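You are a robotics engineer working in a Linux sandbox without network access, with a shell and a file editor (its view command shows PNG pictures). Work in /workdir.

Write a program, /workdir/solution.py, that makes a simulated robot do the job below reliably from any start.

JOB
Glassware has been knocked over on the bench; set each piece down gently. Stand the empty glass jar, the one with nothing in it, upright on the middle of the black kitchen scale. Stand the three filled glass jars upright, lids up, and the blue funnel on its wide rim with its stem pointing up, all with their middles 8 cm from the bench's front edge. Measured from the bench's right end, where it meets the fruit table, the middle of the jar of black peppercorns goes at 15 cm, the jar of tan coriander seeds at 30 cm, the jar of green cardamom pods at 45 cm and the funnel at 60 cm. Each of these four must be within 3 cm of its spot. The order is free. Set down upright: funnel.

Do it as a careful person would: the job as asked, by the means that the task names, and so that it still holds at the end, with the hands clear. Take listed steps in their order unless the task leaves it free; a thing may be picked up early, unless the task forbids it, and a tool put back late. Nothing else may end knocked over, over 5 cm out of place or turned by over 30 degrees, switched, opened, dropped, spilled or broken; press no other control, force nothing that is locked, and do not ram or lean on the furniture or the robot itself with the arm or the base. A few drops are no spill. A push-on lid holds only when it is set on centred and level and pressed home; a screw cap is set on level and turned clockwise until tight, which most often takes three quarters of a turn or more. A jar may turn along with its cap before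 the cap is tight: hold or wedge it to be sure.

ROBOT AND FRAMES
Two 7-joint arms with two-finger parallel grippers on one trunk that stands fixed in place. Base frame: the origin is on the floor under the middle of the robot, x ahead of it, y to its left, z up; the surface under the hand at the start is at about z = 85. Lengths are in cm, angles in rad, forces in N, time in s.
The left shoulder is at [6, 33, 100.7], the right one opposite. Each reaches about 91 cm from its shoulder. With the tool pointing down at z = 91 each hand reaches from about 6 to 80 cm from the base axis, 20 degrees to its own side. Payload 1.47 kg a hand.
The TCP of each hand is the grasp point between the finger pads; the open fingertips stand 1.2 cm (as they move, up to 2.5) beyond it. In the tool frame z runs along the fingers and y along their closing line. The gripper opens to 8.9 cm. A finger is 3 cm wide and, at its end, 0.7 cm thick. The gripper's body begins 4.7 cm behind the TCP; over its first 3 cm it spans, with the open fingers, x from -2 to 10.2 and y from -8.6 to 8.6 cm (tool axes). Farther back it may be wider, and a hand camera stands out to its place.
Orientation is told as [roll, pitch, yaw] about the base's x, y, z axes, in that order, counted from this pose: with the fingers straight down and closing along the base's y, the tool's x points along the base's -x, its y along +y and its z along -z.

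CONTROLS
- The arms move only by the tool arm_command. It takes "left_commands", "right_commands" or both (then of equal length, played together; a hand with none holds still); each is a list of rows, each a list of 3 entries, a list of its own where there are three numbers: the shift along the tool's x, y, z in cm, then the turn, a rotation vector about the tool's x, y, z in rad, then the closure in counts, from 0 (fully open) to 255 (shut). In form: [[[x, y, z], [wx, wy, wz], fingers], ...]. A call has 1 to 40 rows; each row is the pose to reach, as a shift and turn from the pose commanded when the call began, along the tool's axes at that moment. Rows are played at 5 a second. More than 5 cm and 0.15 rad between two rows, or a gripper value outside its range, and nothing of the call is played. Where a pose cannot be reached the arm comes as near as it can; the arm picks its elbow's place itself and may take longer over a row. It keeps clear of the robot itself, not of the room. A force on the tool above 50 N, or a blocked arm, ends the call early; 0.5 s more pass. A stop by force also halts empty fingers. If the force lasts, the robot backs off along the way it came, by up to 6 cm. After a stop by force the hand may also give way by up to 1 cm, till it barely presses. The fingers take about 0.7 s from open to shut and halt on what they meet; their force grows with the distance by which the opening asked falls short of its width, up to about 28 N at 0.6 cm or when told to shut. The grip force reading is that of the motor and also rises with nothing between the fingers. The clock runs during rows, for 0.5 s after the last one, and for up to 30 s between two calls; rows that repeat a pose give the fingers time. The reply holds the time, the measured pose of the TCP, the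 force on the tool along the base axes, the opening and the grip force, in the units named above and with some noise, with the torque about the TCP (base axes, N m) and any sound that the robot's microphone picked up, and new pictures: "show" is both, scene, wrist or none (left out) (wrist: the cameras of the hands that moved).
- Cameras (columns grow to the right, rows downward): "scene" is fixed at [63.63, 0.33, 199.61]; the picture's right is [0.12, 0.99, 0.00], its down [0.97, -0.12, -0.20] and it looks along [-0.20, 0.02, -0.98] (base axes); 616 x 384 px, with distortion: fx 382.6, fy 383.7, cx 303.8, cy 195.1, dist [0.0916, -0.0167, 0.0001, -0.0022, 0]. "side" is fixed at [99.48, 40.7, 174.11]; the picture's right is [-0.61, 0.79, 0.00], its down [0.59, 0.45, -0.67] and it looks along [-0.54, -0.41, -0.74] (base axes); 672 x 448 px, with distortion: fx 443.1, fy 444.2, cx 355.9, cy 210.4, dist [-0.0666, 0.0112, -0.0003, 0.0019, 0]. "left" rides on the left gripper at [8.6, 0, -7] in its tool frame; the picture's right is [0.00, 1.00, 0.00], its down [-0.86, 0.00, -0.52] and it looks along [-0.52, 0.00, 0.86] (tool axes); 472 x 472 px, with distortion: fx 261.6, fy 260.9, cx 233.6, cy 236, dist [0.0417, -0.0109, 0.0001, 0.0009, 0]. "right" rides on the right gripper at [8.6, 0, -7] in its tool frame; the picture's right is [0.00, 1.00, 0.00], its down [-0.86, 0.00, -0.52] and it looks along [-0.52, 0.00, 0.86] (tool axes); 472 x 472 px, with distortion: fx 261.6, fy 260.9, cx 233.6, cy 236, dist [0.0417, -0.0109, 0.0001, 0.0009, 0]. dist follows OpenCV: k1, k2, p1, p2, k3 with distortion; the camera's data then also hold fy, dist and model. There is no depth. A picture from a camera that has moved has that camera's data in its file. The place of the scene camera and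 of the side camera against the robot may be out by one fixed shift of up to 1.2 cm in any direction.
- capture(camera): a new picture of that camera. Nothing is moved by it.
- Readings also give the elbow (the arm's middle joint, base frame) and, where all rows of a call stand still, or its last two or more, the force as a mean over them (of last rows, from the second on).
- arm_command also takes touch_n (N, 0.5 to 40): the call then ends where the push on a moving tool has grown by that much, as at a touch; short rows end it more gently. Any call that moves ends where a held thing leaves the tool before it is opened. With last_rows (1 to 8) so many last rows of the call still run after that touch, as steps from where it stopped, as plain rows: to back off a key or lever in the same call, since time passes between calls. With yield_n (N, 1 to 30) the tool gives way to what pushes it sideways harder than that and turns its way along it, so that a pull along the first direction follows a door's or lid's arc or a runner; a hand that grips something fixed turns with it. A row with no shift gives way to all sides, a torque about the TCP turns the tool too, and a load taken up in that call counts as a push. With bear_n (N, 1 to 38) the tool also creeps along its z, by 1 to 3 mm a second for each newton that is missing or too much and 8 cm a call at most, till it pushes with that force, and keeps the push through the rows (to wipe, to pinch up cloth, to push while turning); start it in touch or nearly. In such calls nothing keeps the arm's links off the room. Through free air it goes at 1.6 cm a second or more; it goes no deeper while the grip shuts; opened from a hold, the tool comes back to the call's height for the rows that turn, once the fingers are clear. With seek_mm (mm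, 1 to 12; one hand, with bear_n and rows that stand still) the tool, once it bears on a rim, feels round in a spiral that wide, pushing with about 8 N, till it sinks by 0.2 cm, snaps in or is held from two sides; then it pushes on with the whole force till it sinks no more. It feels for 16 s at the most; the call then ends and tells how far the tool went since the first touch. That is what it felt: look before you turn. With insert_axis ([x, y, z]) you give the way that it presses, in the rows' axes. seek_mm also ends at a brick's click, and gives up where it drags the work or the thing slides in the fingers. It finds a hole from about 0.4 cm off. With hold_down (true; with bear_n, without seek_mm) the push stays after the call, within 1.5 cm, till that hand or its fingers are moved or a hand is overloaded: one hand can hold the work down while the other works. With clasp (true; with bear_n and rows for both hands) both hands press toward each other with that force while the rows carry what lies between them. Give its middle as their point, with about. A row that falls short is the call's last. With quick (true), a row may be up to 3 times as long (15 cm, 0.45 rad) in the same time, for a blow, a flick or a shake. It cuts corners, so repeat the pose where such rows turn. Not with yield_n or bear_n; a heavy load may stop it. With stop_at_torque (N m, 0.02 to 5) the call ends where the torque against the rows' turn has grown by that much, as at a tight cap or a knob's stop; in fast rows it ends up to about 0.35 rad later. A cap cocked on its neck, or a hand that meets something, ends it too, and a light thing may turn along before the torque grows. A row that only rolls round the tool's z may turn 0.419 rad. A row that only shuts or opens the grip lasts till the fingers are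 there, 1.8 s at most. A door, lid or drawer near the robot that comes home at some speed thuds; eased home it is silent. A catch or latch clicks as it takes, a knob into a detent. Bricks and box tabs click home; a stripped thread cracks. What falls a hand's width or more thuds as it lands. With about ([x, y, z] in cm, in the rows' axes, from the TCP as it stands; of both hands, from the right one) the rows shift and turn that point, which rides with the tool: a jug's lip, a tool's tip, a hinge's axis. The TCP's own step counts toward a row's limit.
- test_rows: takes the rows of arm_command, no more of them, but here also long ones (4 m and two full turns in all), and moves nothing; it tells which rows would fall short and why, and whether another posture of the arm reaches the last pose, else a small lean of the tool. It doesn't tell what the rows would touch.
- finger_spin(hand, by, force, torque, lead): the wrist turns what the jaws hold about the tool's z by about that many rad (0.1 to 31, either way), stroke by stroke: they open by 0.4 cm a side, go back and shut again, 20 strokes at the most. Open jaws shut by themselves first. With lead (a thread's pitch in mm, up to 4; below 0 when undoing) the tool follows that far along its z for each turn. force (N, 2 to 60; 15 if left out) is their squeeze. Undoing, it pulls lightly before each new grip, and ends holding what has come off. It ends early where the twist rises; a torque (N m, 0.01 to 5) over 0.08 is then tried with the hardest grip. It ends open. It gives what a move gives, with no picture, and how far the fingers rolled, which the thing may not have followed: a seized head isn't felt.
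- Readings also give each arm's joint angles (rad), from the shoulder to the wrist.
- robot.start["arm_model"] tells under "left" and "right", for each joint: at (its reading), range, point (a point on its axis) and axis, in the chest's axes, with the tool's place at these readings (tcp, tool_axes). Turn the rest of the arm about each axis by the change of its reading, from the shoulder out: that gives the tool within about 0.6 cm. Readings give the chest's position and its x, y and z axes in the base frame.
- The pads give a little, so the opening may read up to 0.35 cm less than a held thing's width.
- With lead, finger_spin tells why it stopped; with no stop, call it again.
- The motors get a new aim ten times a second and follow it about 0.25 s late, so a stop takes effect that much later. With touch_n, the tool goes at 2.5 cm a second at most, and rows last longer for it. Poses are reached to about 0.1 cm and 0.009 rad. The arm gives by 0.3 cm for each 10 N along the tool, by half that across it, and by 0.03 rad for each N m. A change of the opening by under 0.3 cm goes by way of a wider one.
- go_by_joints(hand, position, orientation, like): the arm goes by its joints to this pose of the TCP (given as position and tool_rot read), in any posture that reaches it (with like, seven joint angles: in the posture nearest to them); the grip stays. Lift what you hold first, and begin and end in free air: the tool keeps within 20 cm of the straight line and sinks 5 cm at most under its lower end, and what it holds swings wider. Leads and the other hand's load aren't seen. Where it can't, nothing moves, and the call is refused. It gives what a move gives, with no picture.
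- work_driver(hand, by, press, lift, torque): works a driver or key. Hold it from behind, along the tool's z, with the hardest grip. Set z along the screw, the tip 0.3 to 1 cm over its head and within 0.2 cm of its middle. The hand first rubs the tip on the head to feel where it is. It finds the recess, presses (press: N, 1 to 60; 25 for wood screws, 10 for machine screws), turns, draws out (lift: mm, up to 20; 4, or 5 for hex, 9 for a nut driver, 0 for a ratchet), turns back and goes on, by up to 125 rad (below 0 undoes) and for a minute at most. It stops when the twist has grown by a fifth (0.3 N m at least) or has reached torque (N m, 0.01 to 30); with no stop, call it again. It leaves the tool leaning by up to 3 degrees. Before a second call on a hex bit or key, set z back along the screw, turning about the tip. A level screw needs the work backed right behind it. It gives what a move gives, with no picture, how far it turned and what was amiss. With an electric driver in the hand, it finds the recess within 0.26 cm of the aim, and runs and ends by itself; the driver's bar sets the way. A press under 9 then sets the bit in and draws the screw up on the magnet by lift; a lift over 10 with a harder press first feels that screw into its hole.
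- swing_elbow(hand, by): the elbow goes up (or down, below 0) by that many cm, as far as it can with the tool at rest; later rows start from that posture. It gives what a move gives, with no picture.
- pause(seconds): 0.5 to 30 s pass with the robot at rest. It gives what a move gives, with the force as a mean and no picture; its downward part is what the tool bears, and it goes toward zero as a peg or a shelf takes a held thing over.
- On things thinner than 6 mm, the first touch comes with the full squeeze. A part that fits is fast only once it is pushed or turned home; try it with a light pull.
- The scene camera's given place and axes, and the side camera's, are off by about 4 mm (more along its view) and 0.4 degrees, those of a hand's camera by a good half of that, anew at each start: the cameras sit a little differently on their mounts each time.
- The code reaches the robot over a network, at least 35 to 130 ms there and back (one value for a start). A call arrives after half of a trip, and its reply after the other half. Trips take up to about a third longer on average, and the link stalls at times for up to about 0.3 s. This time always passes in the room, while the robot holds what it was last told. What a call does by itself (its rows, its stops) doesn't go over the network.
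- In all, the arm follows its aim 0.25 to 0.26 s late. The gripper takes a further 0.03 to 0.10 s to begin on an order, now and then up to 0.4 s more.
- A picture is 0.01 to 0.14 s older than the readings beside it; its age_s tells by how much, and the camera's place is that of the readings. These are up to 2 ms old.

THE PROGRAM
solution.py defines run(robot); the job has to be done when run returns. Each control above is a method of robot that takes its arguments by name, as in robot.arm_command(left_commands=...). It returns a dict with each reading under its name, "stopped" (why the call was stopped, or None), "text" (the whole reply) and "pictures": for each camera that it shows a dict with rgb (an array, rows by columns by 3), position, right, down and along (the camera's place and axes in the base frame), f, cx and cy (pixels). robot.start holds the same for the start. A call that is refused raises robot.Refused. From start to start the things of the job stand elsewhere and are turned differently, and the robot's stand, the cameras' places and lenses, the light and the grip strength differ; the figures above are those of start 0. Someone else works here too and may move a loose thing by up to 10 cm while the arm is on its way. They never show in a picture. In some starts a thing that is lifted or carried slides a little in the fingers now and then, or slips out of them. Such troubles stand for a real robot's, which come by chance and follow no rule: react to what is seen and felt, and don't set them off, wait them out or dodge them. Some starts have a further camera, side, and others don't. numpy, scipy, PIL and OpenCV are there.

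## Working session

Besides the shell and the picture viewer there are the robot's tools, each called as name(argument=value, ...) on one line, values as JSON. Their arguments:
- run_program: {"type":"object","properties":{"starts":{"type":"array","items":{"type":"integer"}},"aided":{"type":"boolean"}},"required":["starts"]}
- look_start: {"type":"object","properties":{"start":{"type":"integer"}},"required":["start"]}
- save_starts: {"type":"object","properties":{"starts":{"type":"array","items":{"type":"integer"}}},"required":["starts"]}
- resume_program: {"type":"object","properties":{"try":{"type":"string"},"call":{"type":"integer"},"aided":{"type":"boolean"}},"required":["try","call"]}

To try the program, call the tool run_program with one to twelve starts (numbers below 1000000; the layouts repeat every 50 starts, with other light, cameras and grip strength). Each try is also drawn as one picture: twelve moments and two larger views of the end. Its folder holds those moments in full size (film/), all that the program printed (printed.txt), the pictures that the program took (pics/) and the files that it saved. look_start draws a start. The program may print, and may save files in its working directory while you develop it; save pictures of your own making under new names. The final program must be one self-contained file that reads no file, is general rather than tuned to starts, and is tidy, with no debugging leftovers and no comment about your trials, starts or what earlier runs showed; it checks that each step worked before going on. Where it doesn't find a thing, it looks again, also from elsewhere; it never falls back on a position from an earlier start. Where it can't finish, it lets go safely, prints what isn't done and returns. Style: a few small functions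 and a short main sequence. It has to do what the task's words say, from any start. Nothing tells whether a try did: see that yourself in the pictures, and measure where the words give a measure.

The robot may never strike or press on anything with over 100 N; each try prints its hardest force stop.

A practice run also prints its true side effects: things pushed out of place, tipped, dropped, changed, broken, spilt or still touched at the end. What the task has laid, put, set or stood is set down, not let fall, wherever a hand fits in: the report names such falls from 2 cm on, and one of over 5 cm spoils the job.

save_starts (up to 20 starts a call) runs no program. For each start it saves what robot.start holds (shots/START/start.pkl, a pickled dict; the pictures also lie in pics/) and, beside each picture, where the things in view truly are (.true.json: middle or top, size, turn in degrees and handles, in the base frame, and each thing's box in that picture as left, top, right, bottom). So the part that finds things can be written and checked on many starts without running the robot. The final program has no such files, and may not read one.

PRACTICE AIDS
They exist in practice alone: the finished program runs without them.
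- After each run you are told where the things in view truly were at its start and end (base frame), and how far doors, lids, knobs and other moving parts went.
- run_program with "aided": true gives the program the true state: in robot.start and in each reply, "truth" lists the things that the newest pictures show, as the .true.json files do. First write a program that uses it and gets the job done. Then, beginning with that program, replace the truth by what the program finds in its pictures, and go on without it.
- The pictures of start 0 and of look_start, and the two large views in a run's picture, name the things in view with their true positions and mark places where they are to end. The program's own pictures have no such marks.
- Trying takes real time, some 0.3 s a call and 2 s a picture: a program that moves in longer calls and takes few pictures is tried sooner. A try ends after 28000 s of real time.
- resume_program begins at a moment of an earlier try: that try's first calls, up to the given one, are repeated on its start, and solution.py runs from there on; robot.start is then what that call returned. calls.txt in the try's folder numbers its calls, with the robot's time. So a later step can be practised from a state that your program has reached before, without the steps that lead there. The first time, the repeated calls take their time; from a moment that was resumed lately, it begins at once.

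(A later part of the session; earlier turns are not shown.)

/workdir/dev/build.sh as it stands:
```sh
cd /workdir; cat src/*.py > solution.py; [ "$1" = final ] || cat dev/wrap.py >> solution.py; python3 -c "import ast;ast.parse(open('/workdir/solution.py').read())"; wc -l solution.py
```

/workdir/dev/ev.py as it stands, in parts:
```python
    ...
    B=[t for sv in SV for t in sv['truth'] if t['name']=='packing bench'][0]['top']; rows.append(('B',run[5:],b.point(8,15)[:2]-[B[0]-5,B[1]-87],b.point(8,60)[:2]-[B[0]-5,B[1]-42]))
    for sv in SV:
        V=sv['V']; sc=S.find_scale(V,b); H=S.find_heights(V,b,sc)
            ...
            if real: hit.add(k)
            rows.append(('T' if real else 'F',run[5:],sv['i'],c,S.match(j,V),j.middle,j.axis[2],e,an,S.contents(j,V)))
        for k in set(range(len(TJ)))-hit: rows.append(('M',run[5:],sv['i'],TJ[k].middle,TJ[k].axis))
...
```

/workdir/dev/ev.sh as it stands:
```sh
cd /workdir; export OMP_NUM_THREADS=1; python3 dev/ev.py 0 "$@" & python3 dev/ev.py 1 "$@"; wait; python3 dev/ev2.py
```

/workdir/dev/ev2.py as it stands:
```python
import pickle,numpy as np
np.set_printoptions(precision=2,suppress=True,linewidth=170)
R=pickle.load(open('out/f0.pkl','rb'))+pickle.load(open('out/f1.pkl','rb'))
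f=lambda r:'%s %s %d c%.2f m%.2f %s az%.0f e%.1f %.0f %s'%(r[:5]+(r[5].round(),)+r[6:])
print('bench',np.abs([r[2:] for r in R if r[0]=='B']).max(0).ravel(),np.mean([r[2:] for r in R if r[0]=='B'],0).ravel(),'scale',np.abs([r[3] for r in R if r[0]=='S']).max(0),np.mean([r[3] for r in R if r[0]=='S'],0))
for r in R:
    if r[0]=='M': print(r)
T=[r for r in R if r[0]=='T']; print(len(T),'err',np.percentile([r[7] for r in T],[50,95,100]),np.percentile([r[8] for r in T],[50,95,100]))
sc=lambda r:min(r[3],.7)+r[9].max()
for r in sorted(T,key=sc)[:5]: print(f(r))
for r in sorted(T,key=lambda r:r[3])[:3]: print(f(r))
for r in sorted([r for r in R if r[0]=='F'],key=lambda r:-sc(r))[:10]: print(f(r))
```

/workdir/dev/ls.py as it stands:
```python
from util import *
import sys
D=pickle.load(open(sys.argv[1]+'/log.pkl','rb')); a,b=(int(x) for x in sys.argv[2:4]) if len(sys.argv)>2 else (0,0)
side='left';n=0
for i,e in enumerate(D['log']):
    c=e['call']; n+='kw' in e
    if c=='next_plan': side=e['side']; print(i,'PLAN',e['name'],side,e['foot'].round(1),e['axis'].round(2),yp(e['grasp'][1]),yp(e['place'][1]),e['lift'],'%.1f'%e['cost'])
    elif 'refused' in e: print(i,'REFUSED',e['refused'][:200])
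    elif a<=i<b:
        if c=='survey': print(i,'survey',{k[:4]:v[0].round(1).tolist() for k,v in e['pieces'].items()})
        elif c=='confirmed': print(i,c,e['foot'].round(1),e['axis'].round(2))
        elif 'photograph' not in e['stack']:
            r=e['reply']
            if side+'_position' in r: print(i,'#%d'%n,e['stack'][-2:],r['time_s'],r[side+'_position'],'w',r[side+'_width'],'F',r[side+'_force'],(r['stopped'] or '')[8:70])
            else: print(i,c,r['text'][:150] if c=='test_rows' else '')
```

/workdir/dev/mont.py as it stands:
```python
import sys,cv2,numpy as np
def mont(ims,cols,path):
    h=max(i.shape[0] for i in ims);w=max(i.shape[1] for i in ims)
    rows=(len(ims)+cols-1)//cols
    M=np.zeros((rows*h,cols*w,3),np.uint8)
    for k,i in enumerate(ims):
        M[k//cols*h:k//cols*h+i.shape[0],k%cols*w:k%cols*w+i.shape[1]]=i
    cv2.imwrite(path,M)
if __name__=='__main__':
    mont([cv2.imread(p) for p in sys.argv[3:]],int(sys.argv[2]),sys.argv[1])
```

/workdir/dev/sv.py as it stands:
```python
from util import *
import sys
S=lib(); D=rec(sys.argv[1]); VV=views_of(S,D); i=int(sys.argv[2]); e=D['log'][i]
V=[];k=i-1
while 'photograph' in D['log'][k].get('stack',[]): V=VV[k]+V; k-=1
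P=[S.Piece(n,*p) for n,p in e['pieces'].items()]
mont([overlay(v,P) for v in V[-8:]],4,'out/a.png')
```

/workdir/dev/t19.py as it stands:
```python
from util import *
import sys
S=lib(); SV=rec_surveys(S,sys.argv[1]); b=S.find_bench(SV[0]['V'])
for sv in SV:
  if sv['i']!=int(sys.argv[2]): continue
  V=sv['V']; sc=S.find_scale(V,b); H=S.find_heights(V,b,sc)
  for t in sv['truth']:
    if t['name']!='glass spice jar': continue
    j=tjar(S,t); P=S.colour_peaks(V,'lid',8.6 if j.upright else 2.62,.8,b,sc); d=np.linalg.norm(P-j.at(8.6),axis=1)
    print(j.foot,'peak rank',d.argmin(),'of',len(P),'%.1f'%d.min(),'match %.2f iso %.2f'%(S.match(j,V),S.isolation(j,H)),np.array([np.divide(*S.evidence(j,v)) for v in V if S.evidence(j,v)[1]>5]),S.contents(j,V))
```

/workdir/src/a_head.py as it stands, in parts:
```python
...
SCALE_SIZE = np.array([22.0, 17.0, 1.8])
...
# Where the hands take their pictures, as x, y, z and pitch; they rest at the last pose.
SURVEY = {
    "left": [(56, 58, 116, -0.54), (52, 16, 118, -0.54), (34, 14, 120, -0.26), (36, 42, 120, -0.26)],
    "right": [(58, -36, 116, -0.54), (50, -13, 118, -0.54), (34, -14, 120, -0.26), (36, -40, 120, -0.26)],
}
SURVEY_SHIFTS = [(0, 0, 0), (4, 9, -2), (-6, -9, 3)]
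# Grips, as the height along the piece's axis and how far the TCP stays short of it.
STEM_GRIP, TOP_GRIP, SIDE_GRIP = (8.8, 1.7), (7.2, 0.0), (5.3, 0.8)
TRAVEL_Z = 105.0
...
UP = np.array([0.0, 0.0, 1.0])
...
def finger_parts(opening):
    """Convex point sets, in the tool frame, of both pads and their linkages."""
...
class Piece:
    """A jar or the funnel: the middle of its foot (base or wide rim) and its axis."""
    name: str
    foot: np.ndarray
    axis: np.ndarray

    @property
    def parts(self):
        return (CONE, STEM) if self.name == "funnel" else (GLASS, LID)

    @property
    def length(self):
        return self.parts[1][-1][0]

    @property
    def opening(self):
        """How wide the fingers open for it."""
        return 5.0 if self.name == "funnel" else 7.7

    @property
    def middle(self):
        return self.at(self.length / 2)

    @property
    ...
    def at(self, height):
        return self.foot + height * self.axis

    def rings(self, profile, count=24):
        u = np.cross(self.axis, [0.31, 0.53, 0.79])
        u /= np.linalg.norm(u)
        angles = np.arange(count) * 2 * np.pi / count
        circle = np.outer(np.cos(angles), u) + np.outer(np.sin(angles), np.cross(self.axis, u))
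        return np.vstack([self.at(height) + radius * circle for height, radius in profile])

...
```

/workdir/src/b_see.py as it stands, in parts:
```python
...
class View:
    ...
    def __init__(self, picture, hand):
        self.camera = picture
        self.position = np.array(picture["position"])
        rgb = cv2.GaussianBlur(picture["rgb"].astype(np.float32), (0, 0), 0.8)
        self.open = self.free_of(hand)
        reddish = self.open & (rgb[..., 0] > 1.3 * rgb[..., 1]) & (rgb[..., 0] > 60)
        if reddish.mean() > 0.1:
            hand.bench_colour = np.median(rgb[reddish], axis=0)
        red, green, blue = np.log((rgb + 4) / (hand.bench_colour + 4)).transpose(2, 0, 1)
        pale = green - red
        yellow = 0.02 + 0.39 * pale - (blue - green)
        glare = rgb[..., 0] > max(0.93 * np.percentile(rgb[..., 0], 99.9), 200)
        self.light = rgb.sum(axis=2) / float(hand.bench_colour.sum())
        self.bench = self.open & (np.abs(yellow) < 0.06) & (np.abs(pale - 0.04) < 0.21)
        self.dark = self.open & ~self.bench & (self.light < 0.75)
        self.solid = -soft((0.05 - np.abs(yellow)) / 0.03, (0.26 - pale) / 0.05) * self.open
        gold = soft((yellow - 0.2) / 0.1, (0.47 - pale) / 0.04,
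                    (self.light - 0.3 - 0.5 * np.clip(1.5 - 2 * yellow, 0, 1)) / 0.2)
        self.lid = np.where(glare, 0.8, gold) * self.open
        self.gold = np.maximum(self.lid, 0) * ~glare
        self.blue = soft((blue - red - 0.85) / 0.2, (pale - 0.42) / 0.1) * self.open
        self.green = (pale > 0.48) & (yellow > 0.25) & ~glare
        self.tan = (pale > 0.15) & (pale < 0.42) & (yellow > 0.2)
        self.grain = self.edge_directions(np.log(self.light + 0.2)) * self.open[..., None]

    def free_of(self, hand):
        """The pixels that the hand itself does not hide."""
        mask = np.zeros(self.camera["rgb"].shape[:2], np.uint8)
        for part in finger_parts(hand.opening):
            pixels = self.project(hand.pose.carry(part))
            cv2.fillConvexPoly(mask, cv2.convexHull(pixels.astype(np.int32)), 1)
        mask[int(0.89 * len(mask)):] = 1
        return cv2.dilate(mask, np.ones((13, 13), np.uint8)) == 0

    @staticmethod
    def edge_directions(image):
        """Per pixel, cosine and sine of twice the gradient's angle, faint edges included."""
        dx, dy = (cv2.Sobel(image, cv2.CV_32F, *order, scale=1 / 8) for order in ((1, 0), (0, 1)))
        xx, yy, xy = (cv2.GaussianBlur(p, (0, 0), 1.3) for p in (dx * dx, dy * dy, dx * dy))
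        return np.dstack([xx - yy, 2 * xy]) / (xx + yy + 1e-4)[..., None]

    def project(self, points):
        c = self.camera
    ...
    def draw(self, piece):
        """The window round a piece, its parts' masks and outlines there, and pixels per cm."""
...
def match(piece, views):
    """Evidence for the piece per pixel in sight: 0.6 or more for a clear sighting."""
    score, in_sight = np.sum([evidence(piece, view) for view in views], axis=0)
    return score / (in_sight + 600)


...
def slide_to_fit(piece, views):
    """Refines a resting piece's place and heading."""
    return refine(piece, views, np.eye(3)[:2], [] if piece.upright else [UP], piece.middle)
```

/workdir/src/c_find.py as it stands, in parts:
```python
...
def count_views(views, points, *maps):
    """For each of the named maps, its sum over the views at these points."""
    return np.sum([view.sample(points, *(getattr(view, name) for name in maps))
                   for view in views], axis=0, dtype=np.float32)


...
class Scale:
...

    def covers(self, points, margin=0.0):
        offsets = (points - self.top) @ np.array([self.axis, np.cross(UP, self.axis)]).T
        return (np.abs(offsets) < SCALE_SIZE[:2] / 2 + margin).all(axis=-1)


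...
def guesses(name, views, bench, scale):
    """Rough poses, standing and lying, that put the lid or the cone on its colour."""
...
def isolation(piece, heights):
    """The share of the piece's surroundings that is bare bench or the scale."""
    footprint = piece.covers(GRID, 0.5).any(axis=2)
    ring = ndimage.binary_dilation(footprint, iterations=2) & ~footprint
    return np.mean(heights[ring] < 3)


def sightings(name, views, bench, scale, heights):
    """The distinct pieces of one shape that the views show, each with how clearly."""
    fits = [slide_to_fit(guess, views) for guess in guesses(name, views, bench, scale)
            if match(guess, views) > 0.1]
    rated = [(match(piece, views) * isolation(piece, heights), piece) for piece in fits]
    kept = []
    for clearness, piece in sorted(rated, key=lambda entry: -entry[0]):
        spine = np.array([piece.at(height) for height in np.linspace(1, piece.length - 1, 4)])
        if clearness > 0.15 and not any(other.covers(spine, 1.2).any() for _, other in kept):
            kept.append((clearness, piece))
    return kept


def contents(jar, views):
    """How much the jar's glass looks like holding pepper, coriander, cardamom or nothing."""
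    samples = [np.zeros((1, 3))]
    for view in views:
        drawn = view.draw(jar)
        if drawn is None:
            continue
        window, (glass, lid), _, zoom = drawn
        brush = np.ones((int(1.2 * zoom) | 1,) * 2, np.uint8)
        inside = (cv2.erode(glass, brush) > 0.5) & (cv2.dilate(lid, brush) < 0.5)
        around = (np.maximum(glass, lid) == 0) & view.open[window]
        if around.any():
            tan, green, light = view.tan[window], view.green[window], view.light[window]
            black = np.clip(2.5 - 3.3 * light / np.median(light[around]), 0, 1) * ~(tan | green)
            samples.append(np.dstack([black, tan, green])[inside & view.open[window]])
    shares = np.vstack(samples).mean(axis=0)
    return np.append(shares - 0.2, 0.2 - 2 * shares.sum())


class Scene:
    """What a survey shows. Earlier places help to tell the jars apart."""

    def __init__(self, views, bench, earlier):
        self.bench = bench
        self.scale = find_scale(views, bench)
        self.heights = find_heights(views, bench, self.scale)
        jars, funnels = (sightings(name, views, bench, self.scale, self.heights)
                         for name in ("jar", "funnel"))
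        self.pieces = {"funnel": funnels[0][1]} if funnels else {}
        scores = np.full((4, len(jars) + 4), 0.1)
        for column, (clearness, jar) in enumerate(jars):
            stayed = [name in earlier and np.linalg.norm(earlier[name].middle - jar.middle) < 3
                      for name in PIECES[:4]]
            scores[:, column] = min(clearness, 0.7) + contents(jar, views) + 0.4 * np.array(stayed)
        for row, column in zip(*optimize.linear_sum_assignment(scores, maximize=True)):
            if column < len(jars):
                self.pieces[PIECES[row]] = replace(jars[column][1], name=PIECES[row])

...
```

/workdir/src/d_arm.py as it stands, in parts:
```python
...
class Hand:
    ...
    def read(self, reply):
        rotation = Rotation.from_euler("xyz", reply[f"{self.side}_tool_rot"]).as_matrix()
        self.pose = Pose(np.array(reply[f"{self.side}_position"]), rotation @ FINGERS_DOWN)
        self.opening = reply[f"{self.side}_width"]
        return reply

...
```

View /workdir/out/a.png

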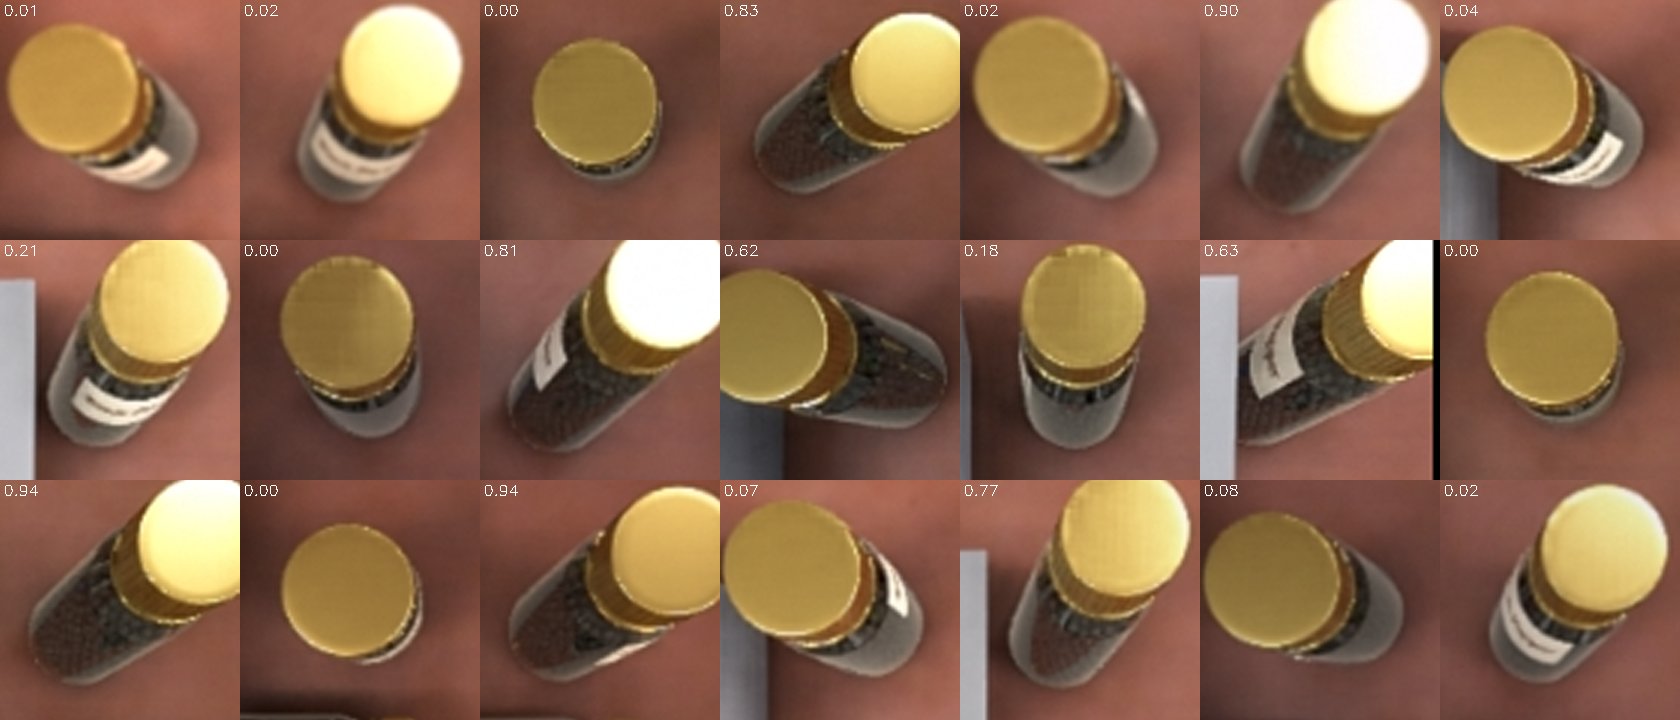

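```bash
cd /workdir && python3 - <<'E'
s=open('src/a_head.py').read()
a=s.index("SURVEY = {"); b=s.index("SURVEY_SHIFTS")
s=s[:a]+'''SURVEY = {
    "left": [(56, 58, 116, -0.54), (52, 16, 118, -0.54), (34, 14, 120, -0.26),
             (40, 28, 114, -0.87), (36, 42, 120, -0.26)],
    "right": [(58, -36, 116, -0.54), (50, -13, 118, -0.54), (34, -14, 120, -0.26),
              (40, -30, 114, -0.87), (36, -40, 120, -0.26)],
}
'''+s[b:]
open('src/a_head.py','w').write(s)
s=open('src/c_find.py').read()
s=s.replace('''        brush = np.ones((int(1.2 * zoom) | 1,) * 2, np.uint8)
        inside = (cv2.erode(glass, brush) > 0.5) & (cv2.dilate(lid, brush) < 0.5)
''','''        brush = np.ones((int(0.7 * zoom) | 1,) * 2, np.uint8)
        inside = (cv2.erode(glass, brush) > 0.5) & (cv2.dilate(lid, brush) < 0.5)
''')
open('src/c_find.py','w').write(s)
E
sed -i 's/V=V\[:8\]/V=V[:10]/' dev/util.py; sed -i 's/V\[-8:\]\],4/V[-10:]],4/' dev/sv.py; sh dev/build.sh
```

```text
920 solution.py
```

run_program(starts=[1,2,7,9,12,18], aided=true)

```text
start 1: the program ran to its end; ended at 294 s after 121 calls; force stops 0; side effects: none; picture: runs/008_start1/film.png
truly, at the start (base frame, cm): glass spice jar middle [53.1, 1.9, 87.7], turned -90.0 degrees; kitchen scale pan top [40.8, 28.0, 86.8], turned -90.0 degrees; glass spice jar middle [54.1, -13.8, 87.7], turned -90.0 degrees; packing bench top [40.0, 50.0, 85.0], turned -90.0 degrees; glass spice jar middle [62.0, -25.1, 87.7], turned 0.0 degrees; glass spice jar middle [71.4, -26.3, 89.6], turned 68.0 degrees; funnel middle [73.3, 19.4, 87.4], turned -8.0 degrees; kitchen scale tare button middle [30.4, 22.5, 86.9], slid to -0.0 (shut 0.0, open 0.2); lid middle [48.8, 1.9, 87.7], turned -90.0 degrees
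truly, at the end (base frame, cm): glass spice jar middle [40.2, 28.1, 91.4], turned -29.0 degrees; kitchen scale pan top [40.8, 28.0, 86.8], turned -90.0 degrees; glass spice jar middle [35.0, -6.4, 89.6], turned -106.0 degrees; packing bench top [40.0, 50.0, 85.0], turned -90.0 degrees; glass spice jar middle [34.9, -21.4, 89.6], turned -159.0 degrees; glass spice jar middle [35.1, -36.6, 89.6], turned 68.0 degrees; funnel middle [34.9, 9.4, 91.2], turned 88.0 degrees; lid middle [35.1, -36.6, 93.9], turned 68.0 degrees; lid middle [40.2, 28.1, 95.7], turned -29.0 degrees; lid middle [34.9, -21.4, 93.9], turned -159.0 degrees; kitchen scale middle [39.0, 28.0, 85.9], turned -90.0 degrees; kitchen scale tare button middle [30.4, 22.5, 86.9], slid to -0.0 (shut 0.0, open 0.2); lid middle [35.0, -6.4, 93.9], turned -106.0 degrees; flour scoop middle [64.0, 42.5, 87.1], turned 0.0 degrees; chickpea tub middle [62.0, 55.0, 88.8], turned -90.0 degrees; papaya middle [59.7, -68.2, 94.7], turned -172.0 degrees
truly, parts that move: kitchen scale tare button slides from 0 (shut) to 2 (open) mm: -0 at the start, -0 to -0 on the way, -0 at the end; cash box lid turns from 0 (shut) to 105 (open) degrees: -0 at the start, -0 to -0 on the way, -0 at the end; cash box key turns from 0 (shut) to -90 (open) degrees: -90 at the start, -90 to -90 on the way, -90 at the end
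All five pieces are in place.

start 2: the program ran to its end; ended at 294 s after 121 calls; force stops 0; side effects: none; picture: runs/008_start2/film.png
truly, at the start (base frame, cm): glass spice jar middle [48.1, -3.1, 87.7], turned -90.0 degrees; kitchen scale pan top [35.8, 23.0, 86.8], turned -90.0 degrees; glass spice jar middle [49.1, -18.9, 87.7], turned -90.0 degrees; packing bench top [35.0, 45.0, 85.0], turned -90.0 degrees; glass spice jar middle [57.0, -30.2, 87.7], turned 0.0 degrees; glass spice jar middle [67.4, -33.5, 89.6], turned 56.0 degrees; funnel middle [68.3, 14.4, 87.4], turned -8.0 degrees; lid middle [43.8, -3.1, 87.7], turned -90.0 degrees; lid middle [44.9, -18.8, 87.7], turned -90.0 degrees; cash box lid middle [62.9, -13.0, 91.6], turned to -0.0 degrees (shut 0.0, open 105.0); cash box key middle [54.6, -12.7, 87.6], turned to -90.0 degrees (shut 0.0, open -90.0); kitchen scale middle [34.0, 23.0, 85.9], turned -90.0 degrees
truly, at the end (base frame, cm): glass spice jar middle [35.2, 22.9, 91.4], turned -29.0 degrees; kitchen scale pan top [35.8, 23.0, 86.8], turned -90.0 degrees; glass spice jar middle [30.4, -12.2, 89.6], turned -107.0 degrees; packing bench top [35.0, 45.0, 85.0], turned -90.0 degrees; glass spice jar middle [30.5, -27.1, 89.6], turned -100.0 degrees; glass spice jar middle [30.5, -42.2, 89.6], turned 55.0 degrees; funnel middle [30.5, 3.6, 91.2], turned 88.0 degrees; lid middle [30.5, -42.2, 93.9], turned 55.0 degrees; lid middle [30.5, -27.1, 93.9], turned -100.0 degrees; lid middle [35.2, 22.9, 95.7], turned -29.0 degrees; lid middle [30.4, -12.2, 93.9], turned -107.0 degrees; kitchen scale middle [34.0, 23.0, 85.9], turned -90.0 degrees; chickpea tub middle [57.0, 50.0, 88.8], turned -90.0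 degrees; flour scoop middle [59.0, 37.5, 87.1], turned 0.0 degrees; kitchen scale tare button middle [25.4, 17.5, 86.9], slid to -0.0 (shut 0.0, open 0.2)
truly, parts that move: cash box lid turns from 0 (shut) to 105 (open) degrees: -0 at the start, -0 to -0 on the way, -0 at the end; cash box key turns from 0 (shut) to -90 (open) degrees: -90 at the start, -90 to -90 on the way, -90 at the end; kitchen scale tare button slides from 0 (shut) to 2 (open) mm: -0 at the start, -0 to -0 on the way, -0 at the end
All five pieces are in place.

start 7: the program ran to its end; ended at 304 s after 121 calls; force stops 0; side effects: none; picture: runs/008_start7/film.png
truly, at the start (base frame, cm): glass spice jar middle [48.1, 1.9, 87.7], turned -90.0 degrees; kitchen scale pan top [35.8, 28.0, 86.8], turned -90.0 degrees; glass spice jar middle [49.1, -13.9, 87.7], turned -90.0 degrees; packing bench top [35.0, 50.0, 85.0], turned -90.0 degrees; glass spice jar middle [57.0, -25.2, 87.7], turned 0.0 degrees; glass spice jar middle [69.7, -24.0, 89.6], turned 52.0 degrees; funnel middle [68.3, 19.4, 87.4], turned -8.0 degrees; lid middle [43.9, 1.9, 87.7], turned -90.0 degrees; kitchen scale tare button middle [25.4, 22.5, 86.9], slid to -0.0 (shut 0.0, open 0.2); kitchen scale middle [34.0, 28.0, 85.9], turned -90.0 degrees
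truly, at the end (base frame, cm): glass spice jar middle [35.0, 28.0, 91.4], turned -29.0 degrees; kitchen scale pan top [35.8, 28.0, 86.8], turned -90.0 degrees; glass spice jar middle [30.1, -7.1, 89.6], turned -105.0 degrees; packing bench top [35.0, 50.0, 85.0], turned -90.0 degrees; glass spice jar middle [30.1, -22.1, 89.6], turned -70.0 degrees; glass spice jar middle [30.2, -37.1, 89.6], turned 82.0 degrees; funnel middle [30.4, 8.6, 91.2], turned 86.0 degrees; lid middle [30.2, -37.1, 93.9], turned 82.0 degrees; lid middle [35.0, 28.0, 95.7], turned -29.0 degrees; lid middle [30.1, -22.1, 93.9], turned -70.0 degrees; kitchen scale middle [34.0, 28.0, 85.9], turned -90.0 degrees; kitchen scale tare button middle [25.4, 22.5, 86.9], slid to -0.0 (shut 0.0, open 0.2); flour scoop middle [59.0, 42.5, 87.1], turned 0.0 degrees; chickpea tub middle [57.0, 55.0, 88.8], turned -90.0 degrees; lid middle [30.1, -7.1, 93.9], turned -105.0 degrees; papaya middle [54.7, -68.2, 94.7], turned -172.0 degrees
truly, parts that move: kitchen scale tare button slides from 0 (shut) to 2 (open) mm: -0 at the start, -0 to -0 on the way, -0 at the end; cash box lid turns from 0 (shut) to 105 (open) degrees: -0 at the start, -0 to -0 on the way, -0 at the end; cash box key turns from 0 (shut) to -90 (open) degrees: -90 at the start, -90 to -90 on the way, -90 at the end
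All five pieces are in place.

start 9: the program ran to its end; ended at 335 s after 139 calls; force stops 0; side effects: none; picture: runs/008_start9/film.png
truly, at the start (base frame, cm): glass spice jar middle [48.1, 6.9, 87.7], turned -90.0 degrees; kitchen scale pan top [35.8, 33.0, 86.8], turned -90.0 degrees; glass spice jar middle [49.1, -8.8, 87.7], turned -90.0 degrees; packing bench top [35.0, 55.0, 85.0], turned -90.0 degrees; glass spice jar middle [57.0, -20.2, 87.7], turned 0.0 degrees; glass spice jar middle [66.3, -23.8, 89.6], turned -156.0 degrees; funnel middle [68.3, 24.4, 87.4], turned -8.0 degrees; lid middle [44.9, -8.8, 87.7], turned -90.0 degrees; lid middle [57.0, -24.4, 87.7], turned 0.0 degrees; lid middle [66.3, -23.8, 93.9], turned -156.0 degrees; cash box key middle [54.6, -2.7, 87.6], turned to -90.0 degrees (shut 0.0, open -90.0)
truly, at the end (base frame, cm): glass spice jar middle [35.2, 33.3, 91.4], turned -6.0 degrees; kitchen scale pan top [35.8, 33.0, 86.8], turned -90.0 degrees; glass spice jar middle [30.1, -2.2, 89.6], turned -104.0 degrees; packing bench top [35.0, 55.0, 85.0], turned -90.0 degrees; glass spice jar middle [30.1, -17.3, 89.6], turned -70.0 degrees; glass spice jar middle [30.2, -32.3, 89.6], turned -160.0 degrees; funnel middle [30.2, 13.7, 91.2], turned 88.0 degrees; lid middle [35.2, 33.3, 95.7], turned -6.0 degrees; lid middle [30.2, -32.3, 93.9], turned -160.0 degrees; lid middle [30.1, -17.3, 93.9], turned -70.0 degrees; kitchen scale middle [34.0, 33.0, 85.9], turned -90.0 degrees; kitchen scale tare button middle [25.4, 27.5, 86.9], slid to -0.0 (shut 0.0, open 0.2); papaya middle [54.7, -63.2, 94.7], turned -172.0 degrees; flour scoop middle [59.0, 47.5, 87.1], turned 0.0 degrees; papaya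 middle [38.4, -64.5, 86.1], turned 89.0 degrees; chickpea tub middle [57.0, 60.0, 88.8], turned -90.0 degrees
truly, parts that move: cash box key turns from 0 (shut) to -90 (open) degrees: -90 at the start, -90 to -90 on the way, -90 at the end; kitchen scale tare button slides from 0 (shut) to 2 (open) mm: -0 at the start, -0 to -0 on the way, -0 at the end; cash box lid turns from 0 (shut) to 105 (open) degrees: -0 at the start, -0 to -0 on the way, -0 at the end
Looking again, as the empty jar is no longer in the fingers
All five pieces are in place.

start 12: the program ran to its end; ended at 302 s after 121 calls; force stops 0; side effects: none; picture: runs/008_start12/film.png
truly, at the start (base frame, cm): glass spice jar middle [48.1, 1.9, 87.7], turned -90.0 degrees; kitchen scale pan top [35.8, 28.0, 86.8], turned -90.0 degrees; glass spice jar middle [49.1, -13.9, 87.7], turned -90.0 degrees; packing bench top [35.0, 50.0, 85.0], turned -90.0 degrees; glass spice jar middle [57.0, -25.2, 87.7], turned 0.0 degrees; glass spice jar middle [68.2, -23.6, 89.6], turned -81.0 degrees; funnel middle [68.3, 19.4, 87.4], turned -8.0 degrees; lid middle [43.9, 1.9, 87.7], turned -90.0 degrees; lid middle [44.9, -13.8, 87.7], turned -90.0 degrees; kitchen scale tare button middle [25.4, 22.5, 86.9], slid to -0.0 (shut 0.0, open 0.2); kitchen scale middle [34.0, 28.0, 85.9], turned -90.0 degrees
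truly, at the end (base frame, cm): glass spice jar middle [35.4, 28.3, 91.4], turned -27.0 degrees; kitchen scale pan top [35.8, 28.0, 86.8], turned -90.0 degrees; glass spice jar middle [30.1, -7.4, 89.6], turned -106.0 degrees; packing bench top [35.0, 50.0, 85.0], turned -90.0 degrees; glass spice jar middle [30.1, -22.3, 89.6], turned -74.0 degrees; glass spice jar middle [30.1, -37.0, 89.6], turned -51.0 degrees; funnel middle [30.5, 8.6, 91.2], turned 87.0 degrees; lid middle [30.1, -37.0, 93.9], turned -51.0 degrees; lid middle [35.4, 28.3, 95.7], turned -27.0 degrees; lid middle [30.1, -22.3, 93.9], turned -74.0 degrees; kitchen scale middle [34.0, 28.0, 85.9], turned -90.0 degrees; kitchen scale tare button middle [25.4, 22.5, 86.9], slid to -0.0 (shut 0.0, open 0.2); flour scoop middle [59.0, 42.5, 87.1], turned 0.0 degrees; chickpea tub middle [57.0, 55.0, 88.8], turned -90.0 degrees; lid middle [30.1, -7.4, 93.9], turned -106.0 degrees; papaya middle [54.7, -68.2, 94.7], turned -172.0 degrees
truly, parts that move: kitchen scale tare button slides from 0 (shut) to 2 (open) mm: -0 at the start, -0 to -0 on the way, -0 at the end; cash box lid turns from 0 (shut) to 105 (open) degrees: -0 at the start, -0 to -0 on the way, -0 at the end; cash box key turns from 0 (shut) to -90 (open) degrees: -90 at the start, -90 to -90 on the way, -90 at the end
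All five pieces are in place.

start 18: the program ran to its end; ended at 1099 s after 405 calls; force stops 0; side effects: none; picture: runs/008_start18/film.png
truly, at the start (base frame, cm): glass spice jar middle [48.1, 11.9, 87.7], turned -90.0 degrees; kitchen scale pan top [35.8, 38.0, 86.8], turned -90.0 degrees; glass spice jar middle [49.1, -3.8, 87.7], turned -90.0 degrees; packing bench top [35.0, 60.0, 85.0], turned -90.0 degrees; glass spice jar middle [57.0, -15.1, 87.7], turned 0.0 degrees; glass spice jar middle [68.2, -14.5, 89.6], turned 154.0 degrees; funnel middle [68.3, 29.4, 87.4], turned -8.0 degrees; lid middle [44.9, -3.8, 87.7], turned -90.0 degrees; lid middle [43.8, 11.9, 87.7], turned -90.0 degrees
truly, at the end (base frame, cm): glass spice jar middle [35.4, 38.2, 91.4], turned -89.0 degrees; kitchen scale pan top [35.8, 38.0, 86.8], turned -90.0 degrees; glass spice jar middle [30.1, 3.2, 89.6], turned -104.0 degrees; packing bench top [35.0, 60.0, 85.0], turned -90.0 degrees; glass spice jar middle [29.9, -11.9, 89.6], turned -41.0 degrees; glass spice jar middle [30.2, -27.1, 89.6], turned 154.0 degrees; funnel middle [30.2, 19.1, 91.2], turned 87.0 degrees; lid middle [35.4, 38.2, 95.7], turned -89.0 degrees; lid middle [30.2, -27.1, 93.9], turned 154.0 degrees; kitchen scale middle [34.0, 38.0, 85.9], turned -90.0 degrees; kitchen scale tare button middle [25.4, 32.5, 86.9], slid to -0.0 (shut 0.0, open 0.2); papaya middle [54.7, -58.2, 94.7], turned -172.0 degrees; lid middle [29.9, -11.9, 93.9], turned -41.0 degrees; papaya middle [38.5, -59.5, 86.1], turned 89.0 degrees; papaya middle [30.3, -60.3, 84.5], turned -90.0 degrees; flour scoop middle [58.9, 52.2, 87.1], turned 5.0 degrees
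truly, parts that move: kitchen scale tare button slides from 0 (shut) to 2 (open) mm: -0 at the start, -0 to -0 on the way, -0 at the end; cash box lid turns from 0 (shut) to 105 (open) degrees: -0 at the start, -0 to -0 on the way, -0 at the end; cash box key turns from 0 (shut) to -90 (open) degrees: -90 at the start, -90 to -90 on the way, -90 at the end
Looking again, as the empty jar is not where it was seen
Looking again, as the empty jar is not where it was seen
Looking again, as the empty jar is not where it was seen
Looking again, as the empty jar is not where it was seen
Looking again, as the empty jar is not where it was seen
Looking again, as the empty jar is not where it was seen
Looking again, as the empty jar is not where it was seen
Looking again, as the empty jar is not where it was seen
Looking again, as the empty jar is not where it was seen
Looking again, as the empty jar is not where it was seen
Looking again, as the empty jar is not where it was seen
Looking again, as the empty jar is not where it was seen
Looking again, as the empty jar is not where it was seen
Looking again, as the empty jar is not where it was seen
Looking again, as the empty jar is not where it was seen
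Looking again, as the empty jar is not where it was seen
Looking again, as the empty jar is not where it was seen
Looking again, as the empty jar is not where it was seen
Looking again, as the empty jar is not where it was seen
Looking again, as the empty jar is not where it was seen
Not in place: empty jar
```

```bash
cd /workdir; python3 dev/ls.py runs/008_start18 | head -9; python3 dev/ls.py runs/008_start18 115 146 | grep -v PLAN | cut -c1-220
```

```text
10 PLAN pepper jar right [ 68.  -14.6  85. ] [0. 0. 1.] (120, 0) (120, 0) 8 1.7
37 PLAN coriander jar right [ 56.8 -10.6  87.6] [ 0. -1.  0.] (270, -55) (300, 35) 3 2.3
64 PLAN cardamom jar left [53.7 -4.  87.6] [-1.  0.  0.] (180, -55) (180, 35) 4.5 2.1
91 PLAN empty jar right [52.6 11.8 87.6] [-1.    0.01  0.  ] (179, -45) (119, 45) 4.5 2.1
118 PLAN empty jar left [59.3 52.9 87.6] [-1.    0.03  0.  ] (178, -55) (178, 35) 4.5 3.4
135 PLAN empty jar left [59.4 53.9 87.6] [-1.   -0.09  0.  ] (185, -55) (245, 35) 4.5 3.4
152 PLAN empty jar left [59.4 53.  87.6] [-1.    0.02  0.  ] (179, -55) (119, 35) 4.5 3.3
169 PLAN funnel left [68.8 23.9 90.3] [-0.2   0.9  -0.38] (103, -55) (133, 58) 8 3.2
198 PLAN empty jar left [59.3 53.9 87.6] [-1.   -0.06  0.  ] (184, -55) (274, 35) 4.5 3.7
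117 survey {'funn': [68.8, 23.9, 90.3], 'pepp': [30.2, -27.0, 85.0], 'cori': [29.9, -11.9, 85.0], 'card': [30.0, 3.2, 85.0], 'empt': [59.3, 52.9, 87.6]}
119 #98 ['pick', 'grip'] 270.3 [36.04, 42.03, 120.0] w 7.67 F [0.3, 0.6, 0.7] 
120 #99 ['pick', 'travel'] 272.8 [53.36, 53.03, 104.97] w 7.67 F [-0.4, 0.4, -1.0] 
121 test_rows every row is in reach
122 capture 
123 confirmed [59.3 52.9 87.6] [-1.    0.03  0.  ]
124 #102 ['move', 'slide'] 278.2 [53.16, 53.21, 94.08] w 7.67 F [0.2, 0.4, 0.5] 
125 capture 
126 #104 ['rest', 'slide'] 280.5 [53.22, 53.04, 110.0] w 7.67 F [0.1, -0.6, -0.6] 
127 #105 ['rest', 'travel'] 282.7 [35.99, 42.0, 120.05] w 7.67 F [-0.7, 0.2, -0.8] 
128 #106 ['rest', 'grip'] 283.9 [36.02, 41.96, 120.02] w 8.87 F [0.1, 0.0, -0.2] 
134 survey {'funn': [68.9, 23.9, 90.3], 'pepp': [30.2, -27.0, 85.0], 'cori': [29.8, -11.9, 85.0], 'card': [30.0, 3.3, 85.0], 'empt': [59.4, 53.9, 87.6]}
136 #112 ['pick', 'grip'] 309.4 [36.08, 42.01, 119.77] w 7.68 F [-0.1, -0.4, 1.0] 
137 #113 ['pick', 'travel'] 311.7 [53.46, 53.36, 105.02] w 7.68 F [0.2, 0.3, -0.1] 
138 test_rows every row is in reach
139 capture 
140 confirmed [59.4 53.9 87.6] [-1.   -0.09  0.  ]
141 #116 ['move', 'slide'] 317.1 [53.54, 53.63, 94.06] w 7.68 F [0.0, -0.1, 1.0] 
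142 capture 
143 #118 ['rest', 'slide'] 319.3 [53.41, 53.43, 109.95] w 7.68 F [0.2, -0.1, 0.2] 
144 #119 ['rest', 'travel'] 321.5 [35.96, 41.98, 120.02] w 7.68 F [-0.3, -0.3, 0.4] 
145 #120 ['rest', 'grip'] 322.7 [35.97, 41.97, 120.03] w 8.86 F [-0.3, -0.8, -0.1] 
```

```bash
cd /workdir && python3 dev/t19.py runs/008_start18 117; python3 dev/sv.py runs/008_start18 117; python3 -c "
import cv2;i=cv2.imread('/workdir/out/a.png');cv2.imwrite('/workdir/out/a.png',cv2.resize(i,None,fx=.8,fy=.8,interpolation=cv2.INTER_AREA))"; python3 dev/ls.py runs/008_start18 0 999 | grep -E "in row|did not" | grep -v lower | cut -c1-200
```

```text
[35.4  38.2  86.75] peak rank 3 of 19 0.2 match 1.23 iso 1.00 [1.14 1.26 1.81] [ 0.19 -0.2  -0.2  -0.59]
[30.1   3.2  84.95] peak rank 6 of 19 0.3 match 0.92 iso 1.00 [0.8  0.58 1.12 1.53 0.45] [-0.13 -0.05  0.32 -1.27]
[ 29.9  -11.9   84.95] peak rank 2 of 19 0.9 match 1.10 iso 1.00 [1.12 1.6  1.16 0.98] [-0.18  0.6  -0.2  -1.46]
[ 30.2  -27.1   84.95] peak rank 5 of 19 0.8 match 1.09 iso 0.95 [0.99 1.29 0.79 1.28 1.26] [ 0.09 -0.09 -0.2  -0.61]
```

View /workdir/out/a.png

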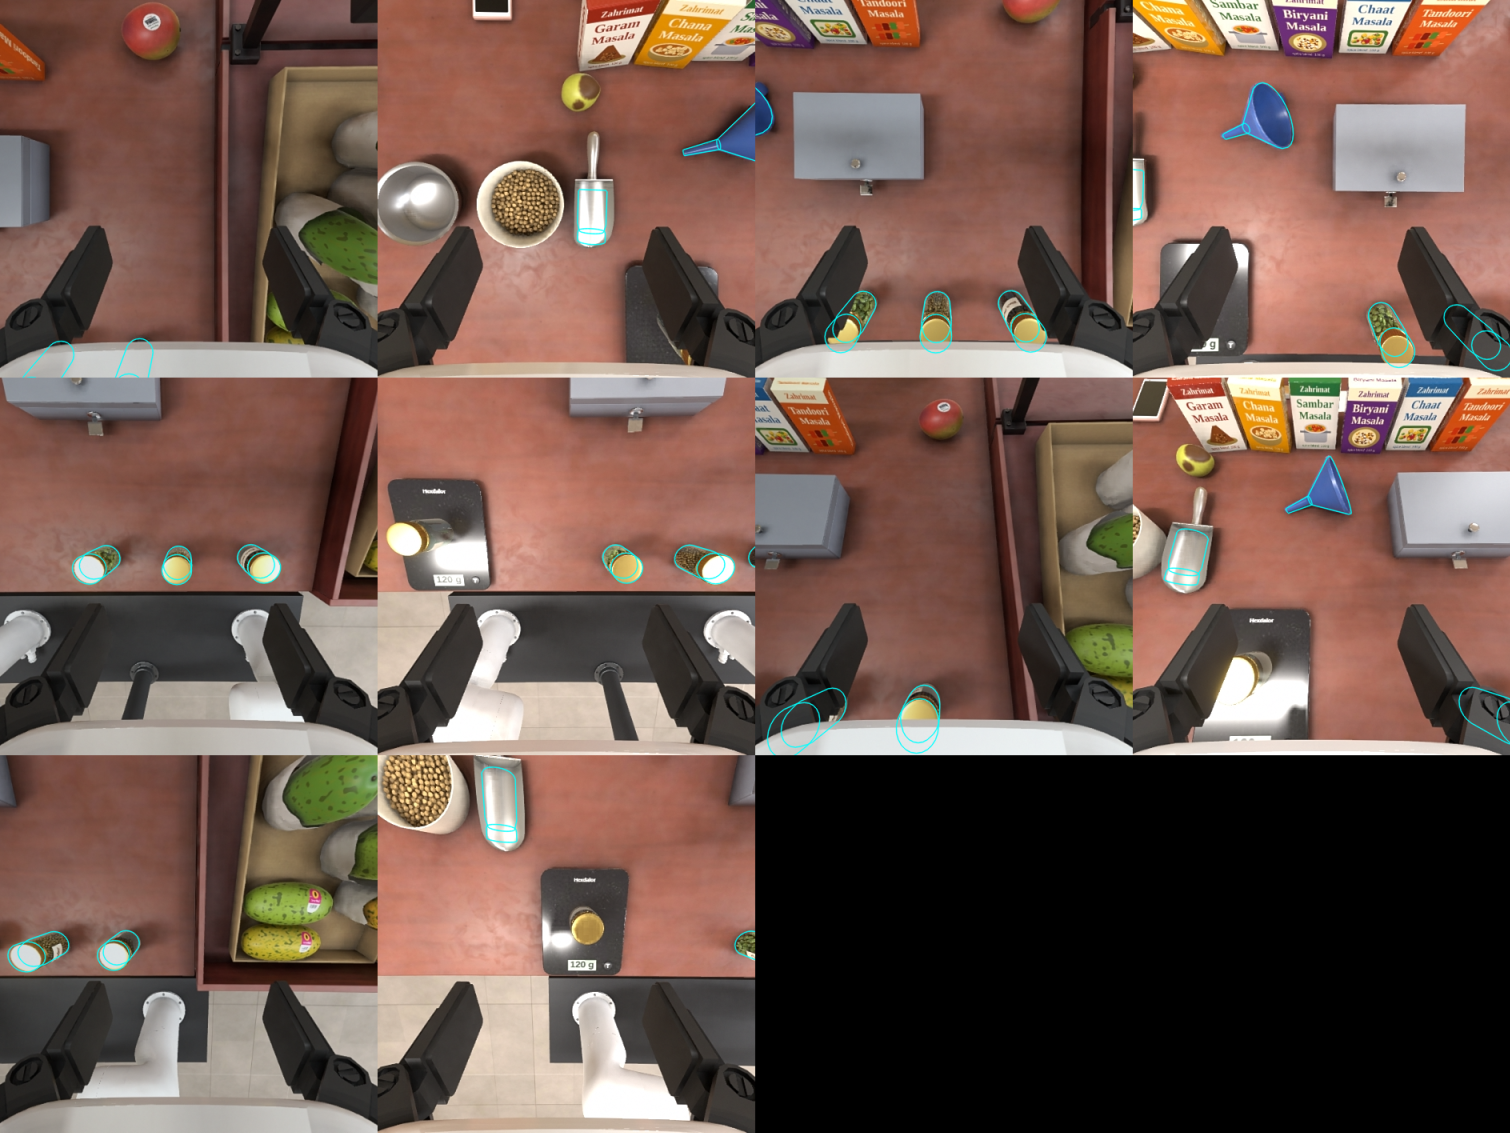

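```bash
cd /workdir && python3 - <<'E'
s=open('src/c_find.py').read()
a=s.index("def sightings"); b=s.index("class Scene")
s=s[:a]+'''def gilding(jar, views):
    """The share of the jar's lid that shows gold, as glare on steel or paper does not."""
    gold, seen = count_views(views, jar.rings([(8.2, 2.0), (9.0, 2.0)], 12), "gold", "open")
    return gold.sum() / (seen.sum() + 10)


def sightings(name, views, bench, scale, heights):
    """The distinct pieces of one shape that the views show, each with how clearly."""
    fits = [slide_to_fit(guess, views) for guess in guesses(name, views, bench, scale)
            if match(guess, views) > 0.1]
    rated = [(match(piece, views) * isolation(piece, heights)
              * (1 if name == "funnel" else min(1, 4 * gilding(piece, views))), piece) for piece in fits]
    kept = []
    for clearness, piece in sorted(rated, key=lambda entry: -entry[0]):
        spine = np.array([piece.at(height) for height in np.linspace(1, piece.length - 1, 4)])
        if clearness > 0.15 and not any(other.covers(spine, 1.2).any() for _, other in kept):
            kept.append((clearness, piece))
    return kept


def contents(jar, views, scale):
    """How much the jar's glass looks like holding pepper, coriander, cardamom or nothing."""
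    samples = [np.zeros((1, 3))]
    for view in views:
        drawn = view.draw(jar)
        if drawn is None:
            continue
        window, (glass, lid), _, zoom = drawn
        brush = np.ones((int(0.7 * zoom) | 1,) * 2, np.uint8)
        inside = (cv2.erode(glass, brush) > 0.5) & (cv2.dilate(lid, brush) < 0.5)
        around = (np.maximum(glass, lid) == 0) & view.open[window]
        if around.any():
            tan, green, light = view.tan[window], view.green[window], view.light[window]
            black = np.clip(2.5 - 3.3 * light / np.median(light[around]), 0, 1)
            black[tan | green | view.silhouette([scale.corners()])[window]] = 0
            samples.append(np.dstack([black, tan, green])[inside & view.open[window]])
    shares = np.vstack(samples).mean(axis=0)
    return np.append(shares, max(0, 0.4 - 1.5 * shares.sum()))


'''+s[b:]
s=s.replace("contents(jar, views) + 0.4","contents(jar, views, self.scale) + 0.4")
s=s.replace("np.full((4, len(jars) + 4), 0.1)","np.full((4, len(jars) + 4), 0.5)")
s=s.replace('''    def covers(self, points, margin=0.0):
        offsets = (points - self.top) @ np.array([self.axis, np.cross(UP, self.axis)]).T
        return (np.abs(offsets) < SCALE_SIZE[:2] / 2 + margin).all(axis=-1)
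''','''    @property
    def sides(self):
        return np.array([self.axis, np.cross(UP, self.axis)])

    def corners(self):
        return self.top + np.array(list(itertools.product((-0.5, 0.5), repeat=2))) * SCALE_SIZE[:2] @ self.sides

    def covers(self, points, margin=0.0):
        return (np.abs((points - self.top) @ self.sides.T) < SCALE_SIZE[:2] / 2 + margin).all(axis=-1)
''')
open('src/c_find.py','w').write(s)
s=open('src/b_see.py').read()
a=s.index("    def free_of"); b=s.index("    @staticmethod")
s=s[:a]+'''    def silhouette(self, bodies):
        """The pixels that these convex sets of points cover, with a margin."""
        mask = np.zeros(self.camera["rgb"].shape[:2], np.uint8)
        for points in bodies:
            cv2.fillConvexPoly(mask, cv2.convexHull(self.project(points).astype(np.int32)), 1)
        return cv2.dilate(mask, np.ones((13, 13), np.uint8)) > 0

'''+s[b:]
s=s.replace("        self.open = self.free_of(hand)\n","""        self.open = ~self.silhouette(map(hand.pose.carry, finger_parts(hand.opening)))
        self.open[int(0.877 * len(rgb)):] = False
""")
open('src/b_see.py','w').write(s)
E
sed -i 's/S.contents(j,V)))/S.contents(j,V,sc),S.gilding(j,V)))/; s/for sv in SV:$/for sv in SV[:7]:/' dev/ev.py
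sed -i "s/e%.1f %.0f %s'%/e%.1f %.0f %s g%.2f'%/" dev/ev2.py
cat >> dev/ev2.py <<'E'
print('gild')
for r in sorted(T,key=lambda r:r[10])[:2]: print(f(r))
print('ambiguous')
for r in sorted(T,key=lambda r:np.diff(np.sort(r[9]))[-1])[:4]: print(f(r))
E
time sh dev/ev.sh runs/008_*
```

```text
bench [0.37 0.2  0.38 0.2 ] [ 0.07 -0.14  0.22 -0.14] scale [0.88 0.5 ] [-0.53  0.16]
('M', '008_start9', 113, array([48.8, 10.2, 87.7]), array([1.  , 0.03, 0.  ]))
99 err [0.23 0.34 0.39] [0.   0.66 1.65]
T 008_start12 36 c0.30 m1.12 [ 30. -37.  90.] az1 e0.2 0 [0.44 0.06 0.   0.  ] g0.07Traceback (most recent call last):
  File "/workdir/dev/ev2.py", line 10, in <module>
    for r in sorted(T,key=sc)[:5]: print(f(r))
                                         ~^^^
  File "/workdir/dev/ev2.py", line 4, in <lambda>
    f=lambda r:'%s %s %d c%.2f m%.2f %s az%.0f e%.1f %.0f %s g%.2f'%(r[:5]+(r[5].round(),)+r[6:])
               ~~~~~~~~~~~~~~~~~~~~~~~~~~~~~~~~~~~~~~~~~~~~~~~~~~~~^^~~~~~~~~~~~~~~~~~~~~~~~~~~~~
TypeError: not enough arguments for format string
dev/ev.sh: line 2:  2832 Killed                     python3 dev/ev.py 0 "$@"

real	7m18.751s
user	4m14.970s
sys	1m55.866s
```

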